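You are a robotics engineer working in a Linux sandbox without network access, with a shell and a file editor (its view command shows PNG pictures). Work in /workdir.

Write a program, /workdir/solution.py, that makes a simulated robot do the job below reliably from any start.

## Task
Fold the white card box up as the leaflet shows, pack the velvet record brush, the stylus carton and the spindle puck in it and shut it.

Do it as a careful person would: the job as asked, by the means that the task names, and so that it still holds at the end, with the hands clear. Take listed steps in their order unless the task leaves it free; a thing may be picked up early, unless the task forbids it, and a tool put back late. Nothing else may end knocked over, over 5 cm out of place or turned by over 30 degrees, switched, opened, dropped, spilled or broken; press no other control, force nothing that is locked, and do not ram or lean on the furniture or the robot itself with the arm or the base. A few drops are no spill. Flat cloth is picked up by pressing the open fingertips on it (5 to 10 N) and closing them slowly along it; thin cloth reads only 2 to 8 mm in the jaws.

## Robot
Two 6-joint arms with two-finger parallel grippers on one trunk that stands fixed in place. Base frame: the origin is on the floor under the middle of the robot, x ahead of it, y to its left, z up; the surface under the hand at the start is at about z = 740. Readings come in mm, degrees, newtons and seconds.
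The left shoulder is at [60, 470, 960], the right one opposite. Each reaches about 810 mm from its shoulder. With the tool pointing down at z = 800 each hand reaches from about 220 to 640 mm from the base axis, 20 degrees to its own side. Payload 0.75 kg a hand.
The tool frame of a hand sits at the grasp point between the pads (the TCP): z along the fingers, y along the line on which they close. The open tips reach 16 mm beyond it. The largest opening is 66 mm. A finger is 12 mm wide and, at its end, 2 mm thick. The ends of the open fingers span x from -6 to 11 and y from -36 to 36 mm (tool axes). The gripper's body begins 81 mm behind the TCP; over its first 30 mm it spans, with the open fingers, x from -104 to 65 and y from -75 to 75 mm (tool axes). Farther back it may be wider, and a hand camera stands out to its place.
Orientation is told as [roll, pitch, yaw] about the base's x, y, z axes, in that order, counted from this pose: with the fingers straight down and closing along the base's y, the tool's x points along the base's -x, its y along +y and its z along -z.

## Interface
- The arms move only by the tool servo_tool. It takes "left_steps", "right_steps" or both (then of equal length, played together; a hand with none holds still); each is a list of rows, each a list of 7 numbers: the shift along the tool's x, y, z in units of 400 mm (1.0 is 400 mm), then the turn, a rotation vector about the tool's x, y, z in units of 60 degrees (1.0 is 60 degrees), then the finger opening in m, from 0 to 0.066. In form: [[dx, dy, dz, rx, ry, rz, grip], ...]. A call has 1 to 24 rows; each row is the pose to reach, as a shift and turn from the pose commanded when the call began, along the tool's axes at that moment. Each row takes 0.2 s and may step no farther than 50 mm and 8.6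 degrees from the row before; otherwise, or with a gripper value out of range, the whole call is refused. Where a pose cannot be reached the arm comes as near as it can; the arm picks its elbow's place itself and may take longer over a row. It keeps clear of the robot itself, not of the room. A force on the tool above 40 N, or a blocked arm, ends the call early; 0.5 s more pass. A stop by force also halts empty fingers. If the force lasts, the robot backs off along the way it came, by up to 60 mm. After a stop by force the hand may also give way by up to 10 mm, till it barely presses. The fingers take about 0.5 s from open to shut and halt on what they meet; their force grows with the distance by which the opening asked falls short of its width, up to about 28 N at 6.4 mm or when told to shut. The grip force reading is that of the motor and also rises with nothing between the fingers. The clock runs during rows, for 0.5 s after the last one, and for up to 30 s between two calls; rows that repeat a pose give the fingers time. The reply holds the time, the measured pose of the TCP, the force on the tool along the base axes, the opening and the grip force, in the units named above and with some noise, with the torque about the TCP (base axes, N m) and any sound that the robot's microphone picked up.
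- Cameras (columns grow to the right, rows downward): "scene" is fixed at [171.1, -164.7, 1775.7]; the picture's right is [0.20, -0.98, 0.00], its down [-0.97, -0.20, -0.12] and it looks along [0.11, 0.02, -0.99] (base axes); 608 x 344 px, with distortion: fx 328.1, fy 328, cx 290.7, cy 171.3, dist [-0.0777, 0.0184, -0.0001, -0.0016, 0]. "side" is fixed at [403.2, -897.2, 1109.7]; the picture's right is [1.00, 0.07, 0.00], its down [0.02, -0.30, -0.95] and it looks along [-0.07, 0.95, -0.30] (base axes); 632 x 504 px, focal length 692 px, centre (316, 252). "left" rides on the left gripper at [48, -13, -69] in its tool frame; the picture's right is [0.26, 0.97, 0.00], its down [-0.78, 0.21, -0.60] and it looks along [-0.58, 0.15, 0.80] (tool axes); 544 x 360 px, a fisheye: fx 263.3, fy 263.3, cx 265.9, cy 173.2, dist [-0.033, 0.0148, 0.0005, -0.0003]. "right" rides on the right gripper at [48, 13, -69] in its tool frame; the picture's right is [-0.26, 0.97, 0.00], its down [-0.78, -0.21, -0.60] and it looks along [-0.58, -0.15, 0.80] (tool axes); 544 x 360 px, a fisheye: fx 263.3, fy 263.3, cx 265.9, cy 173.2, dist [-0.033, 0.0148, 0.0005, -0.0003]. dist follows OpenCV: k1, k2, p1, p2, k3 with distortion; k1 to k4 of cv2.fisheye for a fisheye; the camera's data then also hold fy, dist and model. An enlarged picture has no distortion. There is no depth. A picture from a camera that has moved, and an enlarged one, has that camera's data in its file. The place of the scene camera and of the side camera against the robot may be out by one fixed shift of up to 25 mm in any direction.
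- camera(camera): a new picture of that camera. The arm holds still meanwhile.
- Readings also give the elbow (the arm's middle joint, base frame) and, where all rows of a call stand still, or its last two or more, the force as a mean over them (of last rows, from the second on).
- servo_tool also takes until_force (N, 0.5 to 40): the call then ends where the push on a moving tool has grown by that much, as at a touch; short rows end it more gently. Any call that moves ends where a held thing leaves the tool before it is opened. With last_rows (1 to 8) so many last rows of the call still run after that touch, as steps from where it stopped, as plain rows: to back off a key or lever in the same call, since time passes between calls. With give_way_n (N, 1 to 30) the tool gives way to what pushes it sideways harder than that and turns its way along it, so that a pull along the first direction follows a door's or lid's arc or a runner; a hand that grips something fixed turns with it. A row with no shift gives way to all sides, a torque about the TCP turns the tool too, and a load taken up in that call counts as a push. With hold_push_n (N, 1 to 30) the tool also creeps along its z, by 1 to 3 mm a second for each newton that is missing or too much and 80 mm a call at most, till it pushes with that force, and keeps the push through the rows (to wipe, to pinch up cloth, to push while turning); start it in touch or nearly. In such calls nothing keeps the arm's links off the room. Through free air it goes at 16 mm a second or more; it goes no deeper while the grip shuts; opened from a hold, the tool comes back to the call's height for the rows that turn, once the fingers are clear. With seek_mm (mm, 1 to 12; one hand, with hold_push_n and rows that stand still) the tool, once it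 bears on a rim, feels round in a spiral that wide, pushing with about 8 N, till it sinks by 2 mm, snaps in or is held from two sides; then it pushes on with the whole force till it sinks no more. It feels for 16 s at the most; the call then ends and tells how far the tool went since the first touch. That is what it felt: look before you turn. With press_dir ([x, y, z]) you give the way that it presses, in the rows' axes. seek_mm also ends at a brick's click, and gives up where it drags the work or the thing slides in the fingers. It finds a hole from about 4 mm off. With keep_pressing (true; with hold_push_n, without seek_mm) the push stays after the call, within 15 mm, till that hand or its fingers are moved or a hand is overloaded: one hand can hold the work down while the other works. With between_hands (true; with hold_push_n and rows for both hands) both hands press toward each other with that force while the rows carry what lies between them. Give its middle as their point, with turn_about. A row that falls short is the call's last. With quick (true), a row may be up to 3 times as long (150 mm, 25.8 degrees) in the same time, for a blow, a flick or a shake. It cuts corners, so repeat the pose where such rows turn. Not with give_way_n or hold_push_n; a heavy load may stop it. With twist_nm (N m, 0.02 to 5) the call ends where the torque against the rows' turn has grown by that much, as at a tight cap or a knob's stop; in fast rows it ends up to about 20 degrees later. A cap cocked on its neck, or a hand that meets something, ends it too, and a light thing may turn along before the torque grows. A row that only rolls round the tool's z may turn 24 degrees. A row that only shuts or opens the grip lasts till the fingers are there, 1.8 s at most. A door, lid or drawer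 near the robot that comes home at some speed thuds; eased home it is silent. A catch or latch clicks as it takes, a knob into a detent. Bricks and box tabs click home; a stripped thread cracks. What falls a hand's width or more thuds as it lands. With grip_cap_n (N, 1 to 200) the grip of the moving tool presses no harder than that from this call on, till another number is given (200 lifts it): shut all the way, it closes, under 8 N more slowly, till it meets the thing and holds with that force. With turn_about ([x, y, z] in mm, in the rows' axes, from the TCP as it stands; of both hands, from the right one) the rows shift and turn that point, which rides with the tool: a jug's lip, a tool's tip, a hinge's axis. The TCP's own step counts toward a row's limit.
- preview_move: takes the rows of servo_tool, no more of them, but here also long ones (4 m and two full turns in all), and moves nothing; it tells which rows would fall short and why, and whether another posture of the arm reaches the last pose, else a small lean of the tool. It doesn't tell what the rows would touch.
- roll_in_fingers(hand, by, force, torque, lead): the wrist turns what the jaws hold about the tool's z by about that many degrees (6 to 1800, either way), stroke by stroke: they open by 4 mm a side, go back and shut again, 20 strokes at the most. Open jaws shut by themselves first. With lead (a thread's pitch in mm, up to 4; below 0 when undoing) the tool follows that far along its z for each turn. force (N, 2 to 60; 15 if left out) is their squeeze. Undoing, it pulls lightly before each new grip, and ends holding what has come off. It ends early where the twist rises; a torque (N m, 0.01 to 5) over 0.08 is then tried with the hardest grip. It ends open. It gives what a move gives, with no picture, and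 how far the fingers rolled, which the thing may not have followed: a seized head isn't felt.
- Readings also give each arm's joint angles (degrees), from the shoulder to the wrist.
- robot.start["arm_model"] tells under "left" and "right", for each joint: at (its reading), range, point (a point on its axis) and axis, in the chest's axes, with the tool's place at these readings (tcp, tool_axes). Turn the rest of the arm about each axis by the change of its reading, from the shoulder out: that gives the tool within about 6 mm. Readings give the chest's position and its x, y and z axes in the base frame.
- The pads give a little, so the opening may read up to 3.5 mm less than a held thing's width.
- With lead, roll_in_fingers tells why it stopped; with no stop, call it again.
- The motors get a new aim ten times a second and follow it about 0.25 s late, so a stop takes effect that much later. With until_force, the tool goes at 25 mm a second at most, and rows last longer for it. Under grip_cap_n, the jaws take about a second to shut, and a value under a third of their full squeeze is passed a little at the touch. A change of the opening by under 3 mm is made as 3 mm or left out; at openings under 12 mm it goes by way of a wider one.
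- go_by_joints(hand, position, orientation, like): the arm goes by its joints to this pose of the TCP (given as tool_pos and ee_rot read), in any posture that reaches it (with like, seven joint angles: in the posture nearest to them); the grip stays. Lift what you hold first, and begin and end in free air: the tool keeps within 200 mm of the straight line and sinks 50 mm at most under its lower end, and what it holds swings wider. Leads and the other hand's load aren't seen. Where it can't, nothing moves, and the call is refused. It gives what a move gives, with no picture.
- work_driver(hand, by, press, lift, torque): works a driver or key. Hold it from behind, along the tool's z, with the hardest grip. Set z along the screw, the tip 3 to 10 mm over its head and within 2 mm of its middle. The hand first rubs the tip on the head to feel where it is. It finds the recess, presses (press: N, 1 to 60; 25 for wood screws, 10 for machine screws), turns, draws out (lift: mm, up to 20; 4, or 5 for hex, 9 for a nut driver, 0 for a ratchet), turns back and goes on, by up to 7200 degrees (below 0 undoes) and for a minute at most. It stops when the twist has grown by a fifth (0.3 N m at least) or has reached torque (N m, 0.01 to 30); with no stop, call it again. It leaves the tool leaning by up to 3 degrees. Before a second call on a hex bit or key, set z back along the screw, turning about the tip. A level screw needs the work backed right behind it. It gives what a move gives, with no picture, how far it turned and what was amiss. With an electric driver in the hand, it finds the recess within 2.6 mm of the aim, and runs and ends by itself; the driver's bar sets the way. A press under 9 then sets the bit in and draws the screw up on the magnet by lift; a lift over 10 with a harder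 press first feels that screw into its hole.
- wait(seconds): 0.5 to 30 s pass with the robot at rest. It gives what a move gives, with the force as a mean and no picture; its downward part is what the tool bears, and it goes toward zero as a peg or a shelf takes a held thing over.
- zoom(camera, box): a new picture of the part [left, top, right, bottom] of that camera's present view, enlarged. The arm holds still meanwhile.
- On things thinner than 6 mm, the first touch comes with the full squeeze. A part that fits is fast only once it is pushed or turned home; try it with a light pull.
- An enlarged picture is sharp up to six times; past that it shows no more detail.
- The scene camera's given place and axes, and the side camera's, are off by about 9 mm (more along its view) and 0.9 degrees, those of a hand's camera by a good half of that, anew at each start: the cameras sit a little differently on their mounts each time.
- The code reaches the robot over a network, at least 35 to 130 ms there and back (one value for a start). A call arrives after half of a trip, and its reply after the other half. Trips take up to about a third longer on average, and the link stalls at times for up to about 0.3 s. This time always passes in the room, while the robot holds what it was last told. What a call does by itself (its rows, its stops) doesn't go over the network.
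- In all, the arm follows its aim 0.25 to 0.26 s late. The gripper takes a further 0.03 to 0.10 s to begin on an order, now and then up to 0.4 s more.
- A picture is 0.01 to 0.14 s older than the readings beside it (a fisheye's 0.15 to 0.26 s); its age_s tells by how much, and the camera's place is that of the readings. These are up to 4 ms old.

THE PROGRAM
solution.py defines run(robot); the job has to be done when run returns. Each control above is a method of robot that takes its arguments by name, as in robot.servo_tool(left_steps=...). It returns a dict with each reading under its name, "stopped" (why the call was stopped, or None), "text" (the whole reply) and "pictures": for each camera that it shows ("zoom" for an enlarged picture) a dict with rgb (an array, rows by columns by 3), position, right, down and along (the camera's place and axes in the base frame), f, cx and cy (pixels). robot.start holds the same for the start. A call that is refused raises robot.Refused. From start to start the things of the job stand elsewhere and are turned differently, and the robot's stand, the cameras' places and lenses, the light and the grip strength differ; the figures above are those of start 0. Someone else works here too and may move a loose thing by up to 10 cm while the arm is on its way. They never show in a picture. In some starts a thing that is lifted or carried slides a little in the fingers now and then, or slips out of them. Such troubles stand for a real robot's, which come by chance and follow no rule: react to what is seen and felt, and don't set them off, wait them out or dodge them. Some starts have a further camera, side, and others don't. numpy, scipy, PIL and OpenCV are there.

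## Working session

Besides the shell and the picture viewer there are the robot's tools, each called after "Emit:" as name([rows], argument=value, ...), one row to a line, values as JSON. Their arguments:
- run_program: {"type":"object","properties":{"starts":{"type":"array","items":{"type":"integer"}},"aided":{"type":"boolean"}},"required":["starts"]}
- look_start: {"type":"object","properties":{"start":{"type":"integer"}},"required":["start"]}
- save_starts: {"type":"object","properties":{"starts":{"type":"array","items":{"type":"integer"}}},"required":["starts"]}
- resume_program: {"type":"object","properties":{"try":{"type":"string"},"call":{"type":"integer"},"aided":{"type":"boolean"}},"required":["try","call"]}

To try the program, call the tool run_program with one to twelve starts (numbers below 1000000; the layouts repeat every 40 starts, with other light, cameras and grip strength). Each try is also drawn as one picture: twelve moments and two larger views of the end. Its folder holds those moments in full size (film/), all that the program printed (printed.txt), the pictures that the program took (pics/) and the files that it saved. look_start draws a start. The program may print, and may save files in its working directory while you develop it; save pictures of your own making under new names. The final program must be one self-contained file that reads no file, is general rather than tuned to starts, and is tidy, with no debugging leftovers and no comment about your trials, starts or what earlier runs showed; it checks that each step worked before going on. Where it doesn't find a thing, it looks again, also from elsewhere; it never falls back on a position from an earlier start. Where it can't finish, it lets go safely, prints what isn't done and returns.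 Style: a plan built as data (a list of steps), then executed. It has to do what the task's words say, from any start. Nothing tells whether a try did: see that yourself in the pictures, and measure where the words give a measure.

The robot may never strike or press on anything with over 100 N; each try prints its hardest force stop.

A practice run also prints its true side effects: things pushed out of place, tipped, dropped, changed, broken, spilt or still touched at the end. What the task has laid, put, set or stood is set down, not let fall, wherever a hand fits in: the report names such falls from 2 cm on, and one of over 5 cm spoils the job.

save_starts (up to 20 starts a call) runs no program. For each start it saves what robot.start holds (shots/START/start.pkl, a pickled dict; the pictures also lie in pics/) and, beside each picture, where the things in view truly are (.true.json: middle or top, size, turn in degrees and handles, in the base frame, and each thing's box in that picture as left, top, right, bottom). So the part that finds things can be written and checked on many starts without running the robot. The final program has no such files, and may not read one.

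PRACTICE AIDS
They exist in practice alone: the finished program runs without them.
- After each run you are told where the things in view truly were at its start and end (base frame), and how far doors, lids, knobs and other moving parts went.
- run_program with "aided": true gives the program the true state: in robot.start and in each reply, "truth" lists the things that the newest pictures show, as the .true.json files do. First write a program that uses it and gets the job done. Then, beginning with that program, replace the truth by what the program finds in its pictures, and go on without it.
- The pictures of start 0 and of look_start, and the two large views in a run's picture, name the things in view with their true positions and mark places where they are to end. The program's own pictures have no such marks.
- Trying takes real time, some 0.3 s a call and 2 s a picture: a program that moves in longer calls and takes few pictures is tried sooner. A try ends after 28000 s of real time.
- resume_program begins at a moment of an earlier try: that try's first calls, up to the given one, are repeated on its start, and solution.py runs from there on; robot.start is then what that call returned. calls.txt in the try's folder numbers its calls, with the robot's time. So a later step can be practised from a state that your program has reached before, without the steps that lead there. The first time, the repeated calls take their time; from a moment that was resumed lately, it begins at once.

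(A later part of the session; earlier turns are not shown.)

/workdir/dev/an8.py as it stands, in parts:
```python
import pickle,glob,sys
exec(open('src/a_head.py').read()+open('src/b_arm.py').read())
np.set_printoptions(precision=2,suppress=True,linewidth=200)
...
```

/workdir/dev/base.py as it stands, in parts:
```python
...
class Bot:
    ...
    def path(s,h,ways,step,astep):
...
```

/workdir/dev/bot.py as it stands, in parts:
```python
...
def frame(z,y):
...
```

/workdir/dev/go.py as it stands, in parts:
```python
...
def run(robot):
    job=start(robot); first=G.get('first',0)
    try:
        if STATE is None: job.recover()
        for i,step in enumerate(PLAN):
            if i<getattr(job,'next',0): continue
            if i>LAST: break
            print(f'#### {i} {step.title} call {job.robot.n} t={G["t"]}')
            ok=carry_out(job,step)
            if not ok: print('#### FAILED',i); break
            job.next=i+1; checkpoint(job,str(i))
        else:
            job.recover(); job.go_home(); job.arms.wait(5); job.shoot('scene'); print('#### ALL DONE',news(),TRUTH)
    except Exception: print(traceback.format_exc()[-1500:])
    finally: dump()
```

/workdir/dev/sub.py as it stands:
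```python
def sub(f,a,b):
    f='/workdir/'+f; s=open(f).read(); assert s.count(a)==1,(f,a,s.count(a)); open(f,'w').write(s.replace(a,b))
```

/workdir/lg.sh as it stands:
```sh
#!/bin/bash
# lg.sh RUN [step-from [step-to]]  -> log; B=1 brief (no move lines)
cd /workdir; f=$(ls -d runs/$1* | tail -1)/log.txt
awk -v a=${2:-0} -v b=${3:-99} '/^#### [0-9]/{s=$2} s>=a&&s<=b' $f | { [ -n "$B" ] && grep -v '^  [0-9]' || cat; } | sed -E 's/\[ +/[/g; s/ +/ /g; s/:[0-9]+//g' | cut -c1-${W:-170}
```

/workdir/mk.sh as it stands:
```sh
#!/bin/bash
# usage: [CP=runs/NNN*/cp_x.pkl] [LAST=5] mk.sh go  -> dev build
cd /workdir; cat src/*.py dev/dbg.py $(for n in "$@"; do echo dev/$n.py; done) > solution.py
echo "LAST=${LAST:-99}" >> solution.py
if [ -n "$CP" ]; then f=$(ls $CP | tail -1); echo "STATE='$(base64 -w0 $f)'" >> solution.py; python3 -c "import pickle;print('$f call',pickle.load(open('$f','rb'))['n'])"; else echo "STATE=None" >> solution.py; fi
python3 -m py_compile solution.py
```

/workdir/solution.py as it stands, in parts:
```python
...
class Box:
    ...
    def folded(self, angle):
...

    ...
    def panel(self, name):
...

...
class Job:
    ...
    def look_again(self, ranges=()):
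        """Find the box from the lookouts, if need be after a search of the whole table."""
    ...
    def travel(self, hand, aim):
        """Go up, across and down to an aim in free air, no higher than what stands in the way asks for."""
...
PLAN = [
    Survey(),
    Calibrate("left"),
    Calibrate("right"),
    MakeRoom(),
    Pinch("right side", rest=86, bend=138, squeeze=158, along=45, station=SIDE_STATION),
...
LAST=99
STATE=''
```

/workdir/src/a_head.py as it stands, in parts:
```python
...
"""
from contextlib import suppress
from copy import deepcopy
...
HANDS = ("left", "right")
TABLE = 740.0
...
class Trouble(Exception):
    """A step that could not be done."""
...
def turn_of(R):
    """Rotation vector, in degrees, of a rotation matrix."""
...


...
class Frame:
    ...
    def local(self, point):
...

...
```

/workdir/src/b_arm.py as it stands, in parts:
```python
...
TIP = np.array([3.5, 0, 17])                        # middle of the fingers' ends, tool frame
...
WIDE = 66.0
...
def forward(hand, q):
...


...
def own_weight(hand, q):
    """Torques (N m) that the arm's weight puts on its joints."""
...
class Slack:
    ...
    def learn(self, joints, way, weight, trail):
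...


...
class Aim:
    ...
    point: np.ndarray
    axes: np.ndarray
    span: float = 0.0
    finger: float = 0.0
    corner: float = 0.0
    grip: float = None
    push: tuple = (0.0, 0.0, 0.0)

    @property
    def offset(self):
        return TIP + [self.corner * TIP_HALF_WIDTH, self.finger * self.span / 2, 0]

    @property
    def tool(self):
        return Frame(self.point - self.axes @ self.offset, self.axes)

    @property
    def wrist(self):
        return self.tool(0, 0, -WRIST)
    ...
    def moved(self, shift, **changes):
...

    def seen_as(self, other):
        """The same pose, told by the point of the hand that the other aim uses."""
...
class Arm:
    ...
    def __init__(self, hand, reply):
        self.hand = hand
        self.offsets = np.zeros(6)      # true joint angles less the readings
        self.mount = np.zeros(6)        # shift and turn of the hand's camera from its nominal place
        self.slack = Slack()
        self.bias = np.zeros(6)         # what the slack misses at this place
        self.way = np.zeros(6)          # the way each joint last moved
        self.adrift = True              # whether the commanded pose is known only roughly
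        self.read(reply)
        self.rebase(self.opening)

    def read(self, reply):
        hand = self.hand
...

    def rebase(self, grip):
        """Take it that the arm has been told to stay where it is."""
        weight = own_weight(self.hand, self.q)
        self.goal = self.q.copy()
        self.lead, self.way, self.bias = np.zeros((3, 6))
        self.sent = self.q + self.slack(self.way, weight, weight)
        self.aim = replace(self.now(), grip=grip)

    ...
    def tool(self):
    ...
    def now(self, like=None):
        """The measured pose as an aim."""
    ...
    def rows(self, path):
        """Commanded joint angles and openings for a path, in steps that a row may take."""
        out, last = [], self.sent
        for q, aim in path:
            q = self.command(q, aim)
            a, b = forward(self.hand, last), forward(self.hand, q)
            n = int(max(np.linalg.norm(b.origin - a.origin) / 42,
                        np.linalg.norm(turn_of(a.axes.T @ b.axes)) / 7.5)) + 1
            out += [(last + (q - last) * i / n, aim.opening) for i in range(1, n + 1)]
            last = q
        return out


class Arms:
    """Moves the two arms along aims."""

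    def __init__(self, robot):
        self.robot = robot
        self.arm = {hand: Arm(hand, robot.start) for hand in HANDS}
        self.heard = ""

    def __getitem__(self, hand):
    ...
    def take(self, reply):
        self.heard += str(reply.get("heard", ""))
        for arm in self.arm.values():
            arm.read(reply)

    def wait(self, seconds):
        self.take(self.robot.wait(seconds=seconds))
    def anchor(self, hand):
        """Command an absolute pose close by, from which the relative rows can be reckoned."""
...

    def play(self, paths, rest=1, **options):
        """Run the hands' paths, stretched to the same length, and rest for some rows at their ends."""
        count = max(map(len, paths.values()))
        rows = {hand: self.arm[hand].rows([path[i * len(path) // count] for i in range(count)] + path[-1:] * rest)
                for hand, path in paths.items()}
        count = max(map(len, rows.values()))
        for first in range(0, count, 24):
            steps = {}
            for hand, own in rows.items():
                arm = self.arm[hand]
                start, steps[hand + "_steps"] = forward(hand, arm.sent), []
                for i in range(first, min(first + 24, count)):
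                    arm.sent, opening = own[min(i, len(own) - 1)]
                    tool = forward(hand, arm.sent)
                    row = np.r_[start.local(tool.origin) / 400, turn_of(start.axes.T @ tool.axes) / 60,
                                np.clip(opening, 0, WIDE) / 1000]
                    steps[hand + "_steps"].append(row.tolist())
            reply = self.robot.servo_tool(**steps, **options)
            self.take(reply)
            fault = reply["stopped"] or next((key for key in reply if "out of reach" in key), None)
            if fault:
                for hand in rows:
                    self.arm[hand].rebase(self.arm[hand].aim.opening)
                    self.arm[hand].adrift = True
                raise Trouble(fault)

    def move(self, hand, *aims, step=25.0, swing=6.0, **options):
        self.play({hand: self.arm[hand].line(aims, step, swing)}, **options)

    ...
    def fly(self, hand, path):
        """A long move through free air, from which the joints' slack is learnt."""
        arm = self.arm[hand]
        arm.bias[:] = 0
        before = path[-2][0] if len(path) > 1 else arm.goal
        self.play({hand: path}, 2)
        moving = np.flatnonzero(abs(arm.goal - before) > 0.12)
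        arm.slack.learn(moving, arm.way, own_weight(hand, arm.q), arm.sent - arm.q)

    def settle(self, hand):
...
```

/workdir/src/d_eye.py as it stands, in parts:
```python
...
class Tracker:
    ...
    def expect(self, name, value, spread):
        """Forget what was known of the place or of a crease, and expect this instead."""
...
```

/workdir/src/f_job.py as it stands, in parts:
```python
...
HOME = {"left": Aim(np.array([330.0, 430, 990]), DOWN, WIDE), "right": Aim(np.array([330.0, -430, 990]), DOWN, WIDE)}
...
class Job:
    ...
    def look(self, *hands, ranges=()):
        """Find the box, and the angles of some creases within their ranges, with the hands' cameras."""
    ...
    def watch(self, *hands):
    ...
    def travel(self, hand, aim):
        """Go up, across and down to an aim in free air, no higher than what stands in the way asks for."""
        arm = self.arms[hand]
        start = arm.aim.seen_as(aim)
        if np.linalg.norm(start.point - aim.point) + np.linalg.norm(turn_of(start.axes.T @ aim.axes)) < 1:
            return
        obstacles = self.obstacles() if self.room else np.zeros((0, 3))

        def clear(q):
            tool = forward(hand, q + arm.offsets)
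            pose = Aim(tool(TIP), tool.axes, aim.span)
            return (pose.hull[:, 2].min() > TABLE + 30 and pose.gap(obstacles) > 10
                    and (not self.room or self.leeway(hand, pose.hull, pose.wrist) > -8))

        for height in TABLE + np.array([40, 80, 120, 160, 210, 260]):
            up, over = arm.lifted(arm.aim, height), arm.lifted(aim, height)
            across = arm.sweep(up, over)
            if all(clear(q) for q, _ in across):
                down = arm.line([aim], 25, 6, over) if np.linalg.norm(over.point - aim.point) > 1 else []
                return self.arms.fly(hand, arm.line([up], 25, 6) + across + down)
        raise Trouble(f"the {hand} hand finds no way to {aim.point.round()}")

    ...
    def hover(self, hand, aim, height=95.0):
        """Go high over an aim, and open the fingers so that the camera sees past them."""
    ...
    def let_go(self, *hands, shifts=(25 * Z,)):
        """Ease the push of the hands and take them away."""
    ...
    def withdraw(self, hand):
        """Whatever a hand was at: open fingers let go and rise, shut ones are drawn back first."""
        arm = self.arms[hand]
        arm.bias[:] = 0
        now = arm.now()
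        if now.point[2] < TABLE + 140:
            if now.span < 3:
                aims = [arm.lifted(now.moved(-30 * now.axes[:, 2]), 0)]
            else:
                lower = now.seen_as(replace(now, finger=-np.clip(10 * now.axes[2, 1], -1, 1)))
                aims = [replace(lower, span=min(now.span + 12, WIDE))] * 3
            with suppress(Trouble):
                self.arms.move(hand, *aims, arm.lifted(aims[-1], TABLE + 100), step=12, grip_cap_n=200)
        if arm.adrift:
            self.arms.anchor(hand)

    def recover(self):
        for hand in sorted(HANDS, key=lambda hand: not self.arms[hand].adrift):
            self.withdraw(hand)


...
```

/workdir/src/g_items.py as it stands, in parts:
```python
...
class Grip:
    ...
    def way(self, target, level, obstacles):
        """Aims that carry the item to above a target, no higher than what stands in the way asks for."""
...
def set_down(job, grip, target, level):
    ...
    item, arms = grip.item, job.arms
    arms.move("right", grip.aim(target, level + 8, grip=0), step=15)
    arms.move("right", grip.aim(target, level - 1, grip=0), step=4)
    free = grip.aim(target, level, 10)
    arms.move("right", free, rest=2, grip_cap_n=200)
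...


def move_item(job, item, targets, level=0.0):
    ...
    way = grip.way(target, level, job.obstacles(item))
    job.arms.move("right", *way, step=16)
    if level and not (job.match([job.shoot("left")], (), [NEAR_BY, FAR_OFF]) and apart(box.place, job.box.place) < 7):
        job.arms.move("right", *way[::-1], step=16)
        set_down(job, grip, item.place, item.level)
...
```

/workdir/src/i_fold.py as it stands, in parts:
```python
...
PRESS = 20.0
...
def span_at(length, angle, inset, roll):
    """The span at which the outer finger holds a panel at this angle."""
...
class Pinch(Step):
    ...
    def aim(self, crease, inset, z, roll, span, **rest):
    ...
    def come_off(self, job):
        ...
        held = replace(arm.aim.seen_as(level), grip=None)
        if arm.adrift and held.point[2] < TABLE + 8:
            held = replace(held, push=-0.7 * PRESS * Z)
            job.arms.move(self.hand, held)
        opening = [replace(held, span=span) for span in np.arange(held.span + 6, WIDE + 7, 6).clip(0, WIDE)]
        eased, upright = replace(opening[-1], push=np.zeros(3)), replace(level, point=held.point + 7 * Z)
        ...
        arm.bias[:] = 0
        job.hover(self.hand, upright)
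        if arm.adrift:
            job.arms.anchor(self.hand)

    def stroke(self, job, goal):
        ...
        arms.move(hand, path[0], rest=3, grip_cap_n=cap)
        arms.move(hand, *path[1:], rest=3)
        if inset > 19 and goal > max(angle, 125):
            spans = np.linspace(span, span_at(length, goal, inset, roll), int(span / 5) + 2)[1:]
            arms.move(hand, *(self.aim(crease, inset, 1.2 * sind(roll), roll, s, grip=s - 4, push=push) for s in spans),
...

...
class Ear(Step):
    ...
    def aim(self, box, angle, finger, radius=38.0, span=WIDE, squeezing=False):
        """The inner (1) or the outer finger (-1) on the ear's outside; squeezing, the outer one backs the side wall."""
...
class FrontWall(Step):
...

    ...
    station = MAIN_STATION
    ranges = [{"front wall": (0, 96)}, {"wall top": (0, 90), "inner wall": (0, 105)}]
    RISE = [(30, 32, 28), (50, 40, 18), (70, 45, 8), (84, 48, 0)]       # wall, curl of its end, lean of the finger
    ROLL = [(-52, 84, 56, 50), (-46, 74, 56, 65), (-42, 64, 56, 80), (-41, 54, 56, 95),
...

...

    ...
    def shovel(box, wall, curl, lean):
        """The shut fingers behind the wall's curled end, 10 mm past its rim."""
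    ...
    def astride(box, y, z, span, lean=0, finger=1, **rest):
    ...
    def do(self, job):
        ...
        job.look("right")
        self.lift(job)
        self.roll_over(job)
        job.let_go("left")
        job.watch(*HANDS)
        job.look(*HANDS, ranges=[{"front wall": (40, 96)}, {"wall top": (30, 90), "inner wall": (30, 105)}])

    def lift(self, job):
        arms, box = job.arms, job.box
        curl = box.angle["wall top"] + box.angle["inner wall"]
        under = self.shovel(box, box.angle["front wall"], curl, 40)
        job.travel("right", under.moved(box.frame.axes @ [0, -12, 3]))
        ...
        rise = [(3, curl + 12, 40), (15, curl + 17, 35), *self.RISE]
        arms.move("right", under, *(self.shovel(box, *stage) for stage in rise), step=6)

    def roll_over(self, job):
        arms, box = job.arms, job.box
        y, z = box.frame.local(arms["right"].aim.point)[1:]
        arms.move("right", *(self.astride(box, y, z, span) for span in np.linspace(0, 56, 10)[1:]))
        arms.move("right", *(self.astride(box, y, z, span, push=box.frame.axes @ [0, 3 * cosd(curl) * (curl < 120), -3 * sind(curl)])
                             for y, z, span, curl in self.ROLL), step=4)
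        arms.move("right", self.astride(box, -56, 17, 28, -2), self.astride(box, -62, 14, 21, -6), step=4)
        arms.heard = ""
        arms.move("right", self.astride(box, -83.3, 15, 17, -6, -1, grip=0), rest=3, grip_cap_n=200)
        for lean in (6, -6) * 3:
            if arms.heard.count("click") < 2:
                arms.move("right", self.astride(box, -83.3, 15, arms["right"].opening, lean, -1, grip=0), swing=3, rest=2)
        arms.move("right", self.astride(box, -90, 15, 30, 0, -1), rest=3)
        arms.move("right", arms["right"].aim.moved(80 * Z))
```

```bash
cd /workdir && cat > /tmp/e7.py <<'EOF'
import sys; sys.path.insert(0,'/workdir/dev')
from sub import sub
sub('src/b_arm.py','''                for hand in rows:
                    self.arm[hand].rebase(self.arm[hand].aim.opening)
                    self.arm[hand].adrift = True
''','''                for arm in self.arm.values():
                    arm.rebase(arm.aim.opening)
                    arm.adrift = True
''')
sub('src/b_arm.py','''        moving = np.flatnonzero(abs(arm.goal - before) > 0.12)
        arm.slack.learn(moving, arm.way, own_weight(hand, arm.q), arm.sent - arm.q)
''','''        if not arm.adrift:
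            moving = np.flatnonzero(abs(arm.goal - before) > 0.12)
            arm.slack.learn(moving, arm.way, own_weight(hand, arm.q), arm.sent - arm.q)
''')
sub('src/f_job.py','''        arm = self.arms[hand]
        start = arm.aim.seen_as(aim)
''','''        arm = self.arms[hand]
        if arm.adrift and arm.tool(TIP)[2] > TABLE + 75:
            self.arms.anchor(hand)
        start = arm.aim.seen_as(aim)
''')
sub('src/f_job.py','''        if arm.adrift:
            self.arms.anchor(hand)

    def recover(self):
        for hand in sorted(HANDS, key=lambda hand: not self.arms[hand].adrift):
''','''
    def recover(self):
        for hand in sorted(HANDS, key=lambda hand: -self.arms[hand].aim.push[2], reverse=False):
'''.replace(', reverse=False',''))
sub('src/i_fold.py','''        job.hover(self.hand, upright)
        if arm.adrift:
            job.arms.anchor(self.hand)
''','''        job.hover(self.hand, upright)
''')
sub('src/i_fold.py','''        if arm.adrift and held.point[2] < TABLE + 8:
            held = replace(held, push=-0.7 * PRESS * Z)
            job.arms.move(self.hand, held)
''','')
sub('src/i_fold.py','''        arms.move(hand, *path[1:], rest=3)
        if inset > 19 and goal > max(angle, 125):
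''','''        arms.move(hand, *path[1:], rest=0)
        if inset > 19 and goal > max(angle, 125) and span > span_at(length, goal - 6, inset, roll):
''')
sub('src/i_fold.py','''        job.let_go("left")
        job.watch(*HANDS)
        job.look(*HANDS, ranges=[{"front wall": (40, 96)}, {"wall top": (30, 90), "inner wall": (30, 105)}])
''','''        job.let_go("left")
        if job.arms.heard.count("click") < 2:
            raise Trouble("the tabs have not clicked home")
        for name, angle in self.HOME.items():
            job.tracker.expect(name, angle, 1.0)
        job.watch(*HANDS)
        job.look(*HANDS)
''')
sub('src/i_fold.py','''    RISE = [(30, 32, 28)''','''    HOME = {"front wall": 89.5, "wall top": 80, "inner wall": 99.5, "right front ear": 89.5, "left front ear": 89.5}
    RISE = [(30, 32, 28)''')
EOF
python3 /tmp/e7.py; grep -n "def recover" -A4 src/f_job.py; CP='runs/057_start8/cp_4.pkl' ./mk.sh go
```

```text
205:    def recover(self):
206-        for hand in sorted(HANDS, key=lambda hand: -self.arms[hand].aim.push[2]):
207-            self.withdraw(hand)
208-
209-
runs/057_start8/cp_4.pkl call 157
```

Emit:
resume_program(try="057_start8", call=157, aided=true)

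```text
start 8: the program ran to its end; ended at 1096 s after 267 calls; force stops 2, the hardest at 47 N; side effects: none; picture: runs/060_start8/film.png
truly, at the start (base frame, mm): white card box middle [343.0, 69.0, 741.0], turned 3.0 degrees; velvet record brush middle [423.0, -366.0, 750.0], turned -64.0 degrees; white card box inside top [342.0, 71.0, 743.0], turned 3.0 degrees; stylus carton middle [437.0, -241.0, 749.0], turned 93.0 degrees; spindle puck middle [465.0, -150.0, 748.0], turned 19.0 degrees; white card box back wall middle [336.0, 177.0, 741.0], turned to -0.0 degrees (shut 90.0, open 0.0); white card box left side middle [230.0, 62.0, 741.0], turned to -0.0 degrees (shut 90.0, open 0.0); white card box right side middle [456.0, 76.0, 741.0], turned to -0.0 degrees (shut 90.0, open 0.0); white card box front wall middle [349.0, -39.0, 741.0], turned to -0.0 degrees (shut 90.0, open 0.0); white card box left back ear middle [223.0, 170.0, 741.0], turned to 0.0 degrees (shut 90.0, open 0.0); white card box right back ear middle [449.0, 183.0, 741.0], turned to 0.0 degrees (shut 90.0, open 0.0); white card box wall top middle [351.0, -69.0, 741.0], turned to -0.0 degrees (shut 90.0, open 0.0); white card box left front ear middle [236.0, -45.0, 741.0], turned to -0.0 degrees (shut 90.0, open 0.0); white card box right front ear middle [462.0, -32.0, 741.0], turned to -0.0 degrees (shut 90.0, open 0.0); white card box inner wall middle [352.0, -98.0, 741.0], turned to -0.0 degrees (shut 90.0, open 0.0); white card box lid middle [330.0, 280.0, 741.0], turned to 0.0 degrees (shut 90.0, open 0.0)
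truly, at the end (base frame, mm): white card box middle [399.0, 18.0, 742.0], turned 4.0 degrees; velvet record brush middle [423.0, -366.0, 750.0], turned -64.0 degrees; white card box inside top [399.0, 20.0, 743.0], turned 4.0 degrees; stylus carton middle [306.0, -271.0, 749.0], turned 179.0 degrees; spindle puck middle [522.0, -239.0, 748.0], turned 17.0 degrees; white card box inner wall middle [407.0, -89.0, 806.0], turned to 20.3 degrees (shut 90.0, open 0.0); white card box wall top middle [408.0, -102.0, 780.0], turned to 57.6 degrees (shut 90.0, open 0.0); white card box front wall middle [406.0, -83.0, 759.0], turned to 41.8 degrees (shut 90.0, open 0.0); white card box left front ear middle [347.0, -65.0, 769.0], turned to 88.4 degrees (shut 90.0, open 0.0); white card box right front ear middle [462.0, -57.0, 768.0], turned to 88.1 degrees (shut 90.0, open 0.0); white card box lid flap middle [377.0, 327.0, 742.0], turned to 0.2 degrees (shut 90.0, open 0.0); white card box lid middle [384.0, 229.0, 741.0], turned to 0.0 degrees (shut 90.0, open 0.0); white card box right lid wing middle [486.0, 239.0, 742.0], turned to 0.1 degrees (shut 90.0, open 0.0); white card box left lid wing middle [282.0, 225.0, 742.0], turned to 1.2 degrees (shut 90.0, open 0.0); white card box left side middle [312.0, 12.0, 768.0], turned to 88.3 degrees (shut 90.0, open 0.0); white card box right side middle [485.0, 24.0, 768.0], turned to 90.5 degrees (shut 90.0, open 0.0)
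truly, parts that move: white card box back wall turns from 90 (shut) to 0 (open) degrees: -0 at the start, -0.3 to 0.1 on the way, -0 at the end; white card box left side turns from 90 (shut) to 0 (open) degrees: -0 at the start, -0 to 147.3 on the way, 88.3 at the end; white card box right side turns from 90 (shut) to 0 (open) degrees: -0 at the start, -0 to 92.5 on the way, 90.5 at the end; white card box front wall turns from 90 (shut) to 0 (open) degrees: -0 at the start, -0.1 to 90.3 on the way, 41.8 at the end; white card box left back ear turns from 90 (shut) to 0 (open) degrees: 0 at the start, -29.8 to 167 on the way, 92.4 at the end; white card box right back ear turns from 90 (shut) to 0 (open) degrees: 0 at the start, -34.5 to 167.9 on the way, 93 at the end; white card box wall top turns from 90 (shut) to 0 (open) degrees: -0 at the start, -0 to 97.2 on the way, 57.6 at the end; white card box left front ear turns from 90 (shut) to 0 (open) degrees: -0 at the start, -29.9 to 159.3 on the way, 88.4 at the end
```

```bash
cd /workdir && B=1 ./lg.sh 060_start8 5 10 | cut -c1-150; ./lg.sh 060_start8 11 11 | head -50
```

```text
#### 5 fold the left side call 157 t=0
> slide [344.7 70.5 4.6] -> [412. 78. 6.]
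* 163 look<slide l+r ok 140/145 at [345.1 70.1 4.7] d[4.1 0.1 0.7]
* 174 look<slide l+r ok 194/210 at [408.7 76. 6.3] d[3.7 1. 0.3]
* 179 look<approach l+r ok 508/530 at [408.2 76.1 6.2] d[3.2 1.1 0.2]
* 187 look<do l+r ok 513/544 at [408.2 75.9 6.2] d[3.2 0.9 0.2] LS=13(-0~1.1)
* 196 look<do l+r ok 467/493 at [412.2 75.8 5.9] d[3.2 0.8 0.9] LS=29(+0~0.7)
* 206 look<do l+r ok 426/456 at [415.3 75.8 5.8] d[3.3 0.8 0.8] LS=43(+0~0.6)
!! stopped stopped in row 9 (left hand): the held thing left the tool; the commanded pose is now the measured one
A stroke on the left side broke off: stopped in row 9 (left hand): the held thing left the tool; the commanded pose is now the measured one
* 216 look<do l+r ok 409/447 at [418.1 74.8 5.9] d[3.1 0.8 0.9] LS=71(+1~0.4)
* 230 look<do l+r ok 425/478 at [426.4 72.6 5.9] d[3.4 0.6 -0.1] LS=87(+1~0.3) LBE=-12(-1~1.1) LFE=-12(-0~0.5)
#### 6 turn the right front ear in call 230 t=567.2
> slide [426.4 72.6 5.9] -> [400. 2. 3.]
* 235 look<slide l+r ok 154/163 at [427.1 72.4 6. ] d[4.1 0.4 0. ]
* 246 look<slide l+r ok 166/168 at [401.7 6.2 3.4] d[3.7 0.2 0.4]
* 250 look<approach l+r ok 422/445 at [401.2 6.7 3.3] d[3.2 0.7 0.3]
* 256 look<approach r ok 86/92 at [401.6 6.7 3.3] d[3.6 0.7 0.3]
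* 261 look<do r ok 84/94 at [401.3 6.9 3.4] d[4.3 0.9 0.4] RS=91(-2~1.2) RFE=46(+1~1.0)
* 268 look<do r ok 110/115 at [401.4 7.3 3. ] d[4.4 1.3 0. ] RFE=88(+0~0.7)
#### 7 turn the left front ear in call 269 t=655.9
* 274 look<approach l+r ok 417/443 at [400.5 6.7 3.3] d[3.5 0.7 0.3]
* 279 look<approach r ok 100/109 at [400.8 6.1 3.3] d[3.8 0.1 0.3]
* 284 look<do r ok 98/102 at [400.3 6.5 3.3] d[3.3 0.5 0.3] LFE=47(-0~0.7)
* 291 look<do r ok 82/92 at [399.7 6.5 3.5] d[2.7 0.5 0.5] LFE=88(+0~0.8)
#### 8 turn the right back ear in call 292 t=709.5
* 297 look<approach r+l ok 527/557 at [400.6 5.8 3.4] d[3.6 0.8 0.4]
* 302 look<approach l ok 146/151 at [401. 5.8 3.5] d[4. 0.8 0.5]
* 307 look<do l ok 127/138 at [400.9 5.8 3.4] d[3.9 0.8 0.4] RBE=47(-0~0.8)
* 314 look<do l ok 165/174 at [400.3 6.1 3.4] d[3.3 1.1 0.4] RBE=94(-0~0.7)
#### 9 turn the left back ear in call 315 t=766.0
* 320 look<approach r+l ok 492/534 at [400.6 5.6 3.5] d[3.6 0.6 0.5]
* 325 look<approach l ok 158/160 at [401.1 6.1 3.6] d[4.1 1.1 0.6]
* 330 look<do l ok 146/149 at [401.3 5.7 3.6] d[4.3 0.7 0.6] LBE=46(-1~0.7)
* 337 look<do l ok 155/158 at [401.9 6.6 3.7] d[4.9 1.6 0.7] LBE=92(+0~0.7)
#### 10 fold the inner wall call 338 t=818.2
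* 343 look<approach r+l ok 340/382 at [400.9 5.8 3.4] d[3.9 0.8 0.4]
* 351 look<do l+r ok 340/381 at [400.9 5.5 3.4] d[2.9 0.5 0.4] WT=-3(+3~2.6) IW=9(-3~3.0)
#### 11 roll the front wall over the ears call 351 t=844.1
 352 travel<watch r [-15.9 -268.8 151.2] e [0. 0.7 1.2] F [9 5 -1] o66.0/0.0 
 354 travel<hover l [1. 40.2 119.6] e [1. 0.2 -0.4] F [-4 6 2] o65.7/0.1 
* 356 look<approach l+r ok 377/399 at [401.3 5.7 3.4] d[3.3 0.7 0.4] WT=-3(+3~2.6) IW=9(-3~2.9)
 357 travel<press l [-0.9 39.5 8.8] e [-0.9 -0.5 -0.2] F [-4 5 4] o0.0/19.5 
 358 press<hold_down l [-0.3 39.2 3.4] e [-0.3 -0.8 0.4] F [3 -4 13] o0.0/19.7 
* 359 look<do r ok 221/248 at [401.1 5.5 3.4] d[3.1 0.5 0.4] WT=-3(+3~2.5) IW=9(-3~3.0)
 360 travel<lift r [-0.5 -204.9 6.3] e [-0.5 -0.9 0.3] F [-6 -2 4] o0.0/19.9 
 362 lift<do r [1.7 -61.3 94.8] e [1.7 -0.8 1.7] F [-11 -12 0] o0.0/20.1 box=(398,6,741,3,0) RFE=89.6 IW=17.4 FW=89.9 WT=15.0 LFE=89.6
 363 roll_over<do r [1.8 -61.2 96.1] e [1.8 -0.7 3. ] F [11 11 0] o55.8/0.1 
!! stopped stopped in row 23 (right hand): the held thing left the tool; the commanded pose is now the measured one
 364 roll_over<do r [0.5 -67.1 28.4] e [0. 0. 0.] F [4 2 1] o33.3/2.0 RS=90.0 IW=40.9 FW=88.5 WT=97.2 LS=90.0
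While trying to roll the front wall over the ears: stopped in row 23 (right hand): the held thing left the tool; the commanded pose is now the measured one
 365 withdraw<recover l [-0.8 57.4 96.3] e [-0.5 1.5 -3.7] F [-1 0 -7] o0.0/19.4 
 366 withdraw<recover r [-0.3 -67.8 97.1] e [-0.6 -0.1 -2.9] F [-2 0 -7] o45.2/0.1 box=(397,13,742,3,0) RFE=88.2 IW=20.1 FW=50.1 WT=54.8 LS=88.3 LFE=88.4
 368 travel<watch l [19.3 309.7 245.9] e [0.8 0.3 0.9] F [3 -2 -4] o66.0/0.0 
 371 travel<watch r [-16.1 -268.9 150.2] e [0. 0.7 0.2] F [10 6 -1] o66.0/0.1 
* 373 look<look_again l+r ok 405/500 at [400.3 12.8 3.3] d[3.3 -0.2 0.3] FW=66(-16~1.8) WT=2(+53~3.0) IW=59(-39~3.0)
 374 travel<watch r [-15.2 -268.8 149.7] e [0.5 0.7 -0.3] F [-8 -6 -2] o66.0/0.0 
 376 travel<hover l [0.8 38.7 121.6] e [0.8 -1.3 1.6] F [-5 6 2] o66.0/0.1 
* 378 look<approach l+r ok 244/275 at [400.7 13.1 3.3] d[3.7 0.1 0.3] FW=65(-15~1.3) WT=2(+53~2.9) IW=60(-40~3.0)
 379 travel<press l [-0.5 39.2 8.8] e [-0.5 -0.8 -0.2] F [-6 6 4] o0.0/18.6 
 380 press<hold_down l [-0.3 39.6 3.4] e [-0.3 -0.4 0.4] F [2 -4 14] o0.0/18.3 
* 381 look<do r ok 110/148 at [400.3 12.8 3.4] d[3.3 -0.2 0.4] FW=65(-15~1.4) WT=2(+53~2.9) IW=60(-40~3.2)
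 382 travel<lift r [0.7 -93.7 94.1] e [0.7 0.6 0.5] F [-6 -5 3] o0.0/18.2 
 384 lift<do r [0.2 -59.9 93.4] e [0.2 0.6 0.3] F [-11 -13 0] o0.0/19.1 
 385 roll_over<do r [0.5 -61.4 92.8] e [0.5 -0.9 -0.3] F [11 13 -2] o55.4/0.1 
!! stopped stopped in row 21 (right hand): the force on the tool passed its limit at 40 N (the readings are from after the stop); the commanded pose is now the measured o
 386 roll_over<do r [1.3 -73.2 50. ] e [0. 0. 0.] F [-1 -2 5] o40.3/2.1 RFE=96.8 IW=22.4 FW=43.8 WT=96.0 LS=89.8 LFE=97.9
While trying to roll the front wall over the ears: stopped in row 21 (right hand): the force on the tool passed its limit at 40 N (the readings are from after the stop); 
 387 withdraw<recover l [1.1 59.1 95.4] e [0.6 2. -4.6] F [-1 0 -7] o0.0/19.0 box=(398,15,742,3,0) RFE=88.1 IW=25.5 FW=42.5 WT=91.8 LS=88.4 LFE=88.8
 388 withdraw<recover r [1.3 -70.5 95.5] e [-0.3 -0.2 -4.5] F [-1 -1 -5] o55.4/0.2 IW=20.3 FW=45.6 WT=55.2
 390 travel<watch l [19.5 309.8 246.4] e [1.3 0.3 1.4] F [3 -2 -5] o65.7/0.1 
 393 travel<watch r [-15.2 -268.6 149.9] e [0.6 0.9 -0.1] F [10 7 -1] o66.0/0.1 
* 395 look<look_again l+r ok 410/497 at [400.8 15.5 3.8] d[2.8 -0.5 0.8] FW=61(-15~1.6) WT=0(+55~3.0) IW=64(-43~3.0)
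 396 travel<watch r [-18.1 -267.9 149.2] e [0. 1.5 -0.8] F [-9 -5 -1] o66.0/0.0 
 398 travel<hover l [-0.1 39.4 120.1] e [-0.1 -0.6 0.1] F [-4 5 2] o65.7/0.1 
* 400 look<approach l+r ok 246/282 at [401.2 15.9 3.8] d[3.2 -0.1 0.8] FW=60(-15~1.4) WT=0(+55~2.9) IW=64(-44~3.0)
 401 travel<press l [-0.7 40.5 9. ] e [-0.7 0.5 -0. ] F [-5 6 5] o0.0/19.0 
 402 press<hold_down l [-0.2 39.5 3.3] e [-0.2 -0.5 0.3] F [2 -2 17] o0.0/19.4 
* 403 look<do r ok 113/151 at [401.4 13.4 3.8] d[3.4 -1.6 0.8] FW=60(-15~1.6) WT=0(+55~2.9) IW=64(-44~3.3)
 404 travel<lift r [0.2 -99.2 92.5] e [0.2 0.8 -0.1] F [-6 -5 3] o0.0/20.0 
 406 lift<do r [1. -60.6 93.6] e [1. -0.1 0.4] F [-11 -11 0] o0.0/19.9 
 407 roll_over<do r [0.8 -61.2 92.5] e [0.8 -0.7 -0.6] F [10 10 -3] o55.8/0.1 
!! stopped stopped in row 23 (right hand): the force on the tool passed its limit at 47 N (the readings are from after the stop); the commanded pose is now the measured o
 408 roll_over<do r [3.5 -73.6 47.2] e [0. 0. 0.] F [-1 0 0] o48.2/0.4 box=(399,17,741,4,0) RFE=89.5 IW=24.9 FW=33.9 WT=95.2 LFE=90.0
While trying to roll the front wall over the ears: stopped in row 23 (right hand): the force on the tool passed its limit at 47 N (the readings are from after the stop); 
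 409 withdraw<recover l [0.7 60.7 96.8] e [-0.1 0.7 -3.2] F [1 -1 -5] o0.0/19.4 RFE=88.1 FW=37.3 LFE=91.1
 410 withdraw<recover r [3.9 -74.7 96.6] e [0.6 -2. -3.4] F [-2 -1 -5] o50.2/0.0 IW=20.3 FW=41.8 WT=57.6 LFE=88.4
 412 travel<watch l [21.4 310.3 245.9] e [0.8 1. 0.9] F [2 -2 -4] o66.0/0.1 
```

```bash
cd /workdir && cat > /tmp/e8.py <<'EOF'
import sys; sys.path.insert(0,'/workdir/dev')
from sub import sub
s=open('/workdir/src/b_arm.py').read()
a=s.index('    def play(self, paths'); b=s.index('    def move(self, hand')
s=s[:a]+'''    def play(self, paths, rest=1, carrying=False, **options):
        """Run the hands' paths, stretched to the same length, and rest for some rows at their ends.

        The robot halts both hands when card slips from between the fingers; unless they carry something, they go on.
        """
        count = max(map(len, paths.values()))
        rows = {hand: self.arm[hand].rows([path[i * len(path) // count] for i in range(count)] + path[-1:] * rest)
                for hand, path in paths.items()}
        count, first, halts = max(map(len, rows.values())), 0, 0
        while first < count:
            last = min(first + 24, count)
            steps = {hand + "_steps": self.arm[hand].steps([own[min(i, len(own) - 1)] for i in range(first, last)])
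                     for hand, own in rows.items()}
            reply = self.robot.servo_tool(**steps, **options)
            self.take(reply)
            fault = reply["stopped"] or next((key for key in reply if "out of reach" in key), None)
            if not fault:
                first, options = last, {}
                continue
            slip = re.search(r"row (\\d+).*left the tool", fault)
            halts += 1
            for hand, arm in self.arm.items():
                if any(arm.aim.push):
                    rows.setdefault(hand, [(arm.sent, arm.aim.opening)])
                arm.halted()
            if carrying or not slip or halts > 3:
                for arm in self.arm.values():
                    arm.rebase()
                raise Trouble(fault)
            first, options = max(first + int(slip[1]) - 2, 0), {}

'''+s[b:]
a=s.index('    def rebase(self, grip):'); b=s.index('    @property\n    def tool(self):\n        return forward')
s=s[:a]+'''    def halted(self):
        """Take it that the robot has told the arm to stay where it is."""
        weight = own_weight(self.hand, self.q)
        self.sent, self.adrift = self.q + 0.7 * self.slack(np.zeros(6), weight, weight), True

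    def rebase(self):
        """Take the measured pose as the aim."""
        self.goal = self.q.copy()
        self.lead, self.way, self.bias = np.zeros((3, 6))
        self.aim = replace(self.now(), grip=self.aim.opening)

'''+s[b:]
s=s.replace('''        self.bias = np.zeros(6)         # what the slack misses at this place
        self.way = np.zeros(6)          # the way each joint last moved
        self.adrift = True              # whether the commanded pose is known only roughly
        self.read(reply)
        self.rebase(self.opening)
''','''        self.bias = np.zeros(6)         # what the slack misses at this place
        self.way = np.zeros(6)          # the way each joint last moved
        self.lead = np.zeros(6)         # how far the command runs ahead to exert a push
        self.adrift = True              # whether the commanded pose is known only roughly
        self.read(reply)
        self.aim, self.goal, self.sent = self.now(), self.q, self.q
''')
s=s.replace('arm.rebase(arm.aim.opening)\n        arm.sent = inverse','arm.rebase()\n        arm.sent = inverse')
s=s.replace('''            last = q
        return out
''','''            last = q
        return out

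    def steps(self, rows):
        """Rows as servo_tool takes them: shifts and turns from the pose last commanded."""
        start, steps = forward(self.hand, self.sent), []
        for self.sent, opening in rows:
            tool = forward(self.hand, self.sent)
            steps.append([*start.local(tool.origin) / 400, *turn_of(start.axes.T @ tool.axes) / 60,
                          np.clip(opening, 0, WIDE) / 1000])
        return np.array(steps).tolist()
''')
open('/workdir/src/b_arm.py','w').write(s)
sub('src/a_head.py','from contextlib import suppress','import re\nfrom contextlib import suppress')
sub('src/g_items.py','''    arms.move("right", grip.aim(target, level + 8, grip=0), step=15)
''','''    arms.move("right", grip.aim(target, level + 8, grip=0), step=15, carrying=True)
''')
sub('src/g_items.py','''job.arms.move("right", *way, step=16)''','''job.arms.move("right", *way, step=16, carrying=True)''')
sub('src/g_items.py','''job.arms.move("right", *way[::-1], step=16)''','''job.arms.move("right", *way[::-1], step=16, carrying=True)''')
# front wall retry
sub('src/i_fold.py','''ranges = [{"front wall": (0, 96)}, {"wall top": (0, 90), "inner wall": (0, 105)}]''',
 '''ranges = [{"front wall": (0, 93), "wall top": (0, 90)}, {"inner wall": (0, 105), "wall top": (0, 90)}]''')
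sub('src/i_fold.py','''        self.lift(job)
        self.roll_over(job)
''','''        if job.box.angle["wall top"] + job.box.angle["inner wall"] < 40:
            self.lift(job)
            self.roll_over(job, self.ROLL)
        else:
            self.push_up(job)
            self.roll_over(job, self.ROLL[-2:])
''')
sub('src/i_fold.py','''*(self.shovel(box, *stage) for stage in rise), step=6)

    def roll_over(self, job):
        arms, box = job.arms, job.box
        y, z = box.frame.local(arms["right"].aim.point)[1:]
        arms.move("right", *(self.astride(box, y, z, span) for span in np.linspace(0, 56, 10)[1:]))
''','''*(self.shovel(box, *stage) for stage in rise), step=6)
        y, z = box.frame.local(arms["right"].aim.point)[1:]
        arms.move("right", *(self.astride(box, y, z, span) for span in np.linspace(0, 56, 10)[1:]))

    def push_up(self, job):
        """Raise a wall whose end is bent well over: the outer finger behind it, the inner one above that end."""
        box, start = job.box, job.box.angle["front wall"]

        def behind(wall, lean=40, span=WIDE):
            y, z = box.frame.local(box.folded({"front wall": wall}).panel("front wall")(42, 0, -3.5))[1:]
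            return self.astride(box, y, z, span, lean, -1)

        first = behind(min(start, 80)).moved(box.frame.axes @ [0, -10, 0])
        job.travel("right", first.moved(-50 * first.axes[:, 2]))
        job.arms.move("right", first, *map(behind, np.linspace(min(start, 80), 89, 5)), step=7)
        job.arms.move("right", *(behind(89, *stage) for stage in ((35, 56), (28, 51), (15, 46), (4, 45))), step=4, swing=3)

    def roll_over(self, job, stages):
        arms, box = job.arms, job.box
''')
sub('src/i_fold.py','for y, z, span, curl in self.ROLL), step=4)','for y, z, span, curl in stages), step=4)')
sub('dev/go.py','''        if STATE is None: job.recover()
''','''        if STATE is None: job.recover()
        elif STALE:
            job.arms.take(robot.start); job.robot.n=STALE
            for m in job.arms.arm.values(): m.aim=m.now(); m.halted(); m.rebase()
            job.recover(); job.look_again(PLAN[job.next].ranges)
''')
sub('mk.sh','echo "LAST=${LAST:-99}" >> solution.py','echo "LAST=${LAST:-99}; STALE=${STALE:-0}" >> solution.py')
EOF
python3 /tmp/e8.py; STALE=372 CP='runs/060_start8/cp_10.pkl' ./mk.sh go
```

```text
runs/060_start8/cp_10.pkl call 351
```

Emit:
resume_program(try="060_start8", call=372, aided=true)

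```text
start 8: the program ran to its end; ended at 1566 s after 308 calls; force stops 0; side effects: none; picture: runs/061_start8/film.png
truly, at the start (base frame, mm): white card box middle [343.0, 69.0, 741.0], turned 3.0 degrees; velvet record brush middle [423.0, -366.0, 750.0], turned -64.0 degrees; white card box inside top [342.0, 71.0, 743.0], turned 3.0 degrees; stylus carton middle [437.0, -241.0, 749.0], turned 93.0 degrees; spindle puck middle [465.0, -150.0, 748.0], turned 19.0 degrees; white card box back wall middle [336.0, 177.0, 741.0], turned to -0.0 degrees (shut 90.0, open 0.0); white card box left side middle [230.0, 62.0, 741.0], turned to -0.0 degrees (shut 90.0, open 0.0); white card box right side middle [456.0, 76.0, 741.0], turned to -0.0 degrees (shut 90.0, open 0.0); white card box front wall middle [349.0, -39.0, 741.0], turned to -0.0 degrees (shut 90.0, open 0.0); white card box left back ear middle [223.0, 170.0, 741.0], turned to 0.0 degrees (shut 90.0, open 0.0); white card box right back ear middle [449.0, 183.0, 741.0], turned to 0.0 degrees (shut 90.0, open 0.0); white card box wall top middle [351.0, -69.0, 741.0], turned to -0.0 degrees (shut 90.0, open 0.0); white card box left front ear middle [236.0, -45.0, 741.0], turned to -0.0 degrees (shut 90.0, open 0.0); white card box right front ear middle [462.0, -32.0, 741.0], turned to -0.0 degrees (shut 90.0, open 0.0); white card box inner wall middle [352.0, -98.0, 741.0], turned to -0.0 degrees (shut 90.0, open 0.0); white card box lid middle [330.0, 280.0, 741.0], turned to 0.0 degrees (shut 90.0, open 0.0)
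truly, at the end (base frame, mm): white card box middle [402.0, -13.0, 741.0], turned 0.0 degrees; velvet record brush middle [397.0, -3.0, 753.0], turned 0.0 degrees; white card box inside top [402.0, -11.0, 743.0], turned 0.0 degrees; stylus carton middle [369.0, -45.0, 752.0], turned -91.0 degrees; spindle puck middle [428.0, -47.0, 751.0], turned -73.0 degrees; white card box wall top middle [402.0, -91.0, 795.0], turned to 83.4 degrees (shut 90.0, open 0.0); white card box left front ear middle [345.0, -91.0, 768.0], turned to 89.6 degrees (shut 90.0, open 0.0); white card box front wall middle [402.0, -95.0, 768.0], turned to 89.5 degrees (shut 90.0, open 0.0); box leaflet middle [631.0, 179.0, 873.0], turned -87.0 degrees; white card box inner wall middle [402.0, -88.0, 769.0], turned to 95.7 degrees (shut 90.0, open 0.0); white card box lid flap middle [402.0, -83.0, 766.0], turned to 85.1 degrees (shut 90.0, open 0.0); patching spool middle [346.0, -790.0, 767.0], turned -90.0 degrees; white card box left back ear middle [345.0, 66.0, 768.0], turned to 89.7 degrees (shut 90.0, open 0.0); white card box right front ear middle [459.0, -91.0, 768.0], turned to 89.6 degrees (shut 90.0, open 0.0); white card box back wall middle [402.0, 70.0, 768.0], turned to 87.8 degrees (shut 90.0, open 0.0)
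truly, parts that move: white card box back wall turns from 90 (shut) to 0 (open) degrees: -0 at the start, -0.3 to 90.6 on the way, 87.8 at the end; white card box left side turns from 90 (shut) to 0 (open) degrees: -0 at the start, -0 to 147.3 on the way, 89.7 at the end; white card box right side turns from 90 (shut) to 0 (open) degrees: -0 at the start, -0 to 92.5 on the way, 90 at the end; white card box front wall turns from 90 (shut) to 0 (open) degrees: -0 at the start, -0.1 to 90.5 on the way, 89.5 at the end; white card box left back ear turns from 90 (shut) to 0 (open) degrees: 0 at the start, -29.8 to 167 on the way, 89.7 at the end; white card box right back ear turns from 90 (shut) to 0 (open) degrees: 0 at the start, -34.5 to 167.9 on the way, 89.5 at the end; white card box wall top turns from 90 (shut) to 0 (open) degrees: -0 at the start, -0 to 97.8 on the way, 83.4 at the end; white card box left front ear turns from 90 (shut) to 0 (open) degrees: -0 at the start, -29.9 to 159.3 on the way, 89.6 at the end
```

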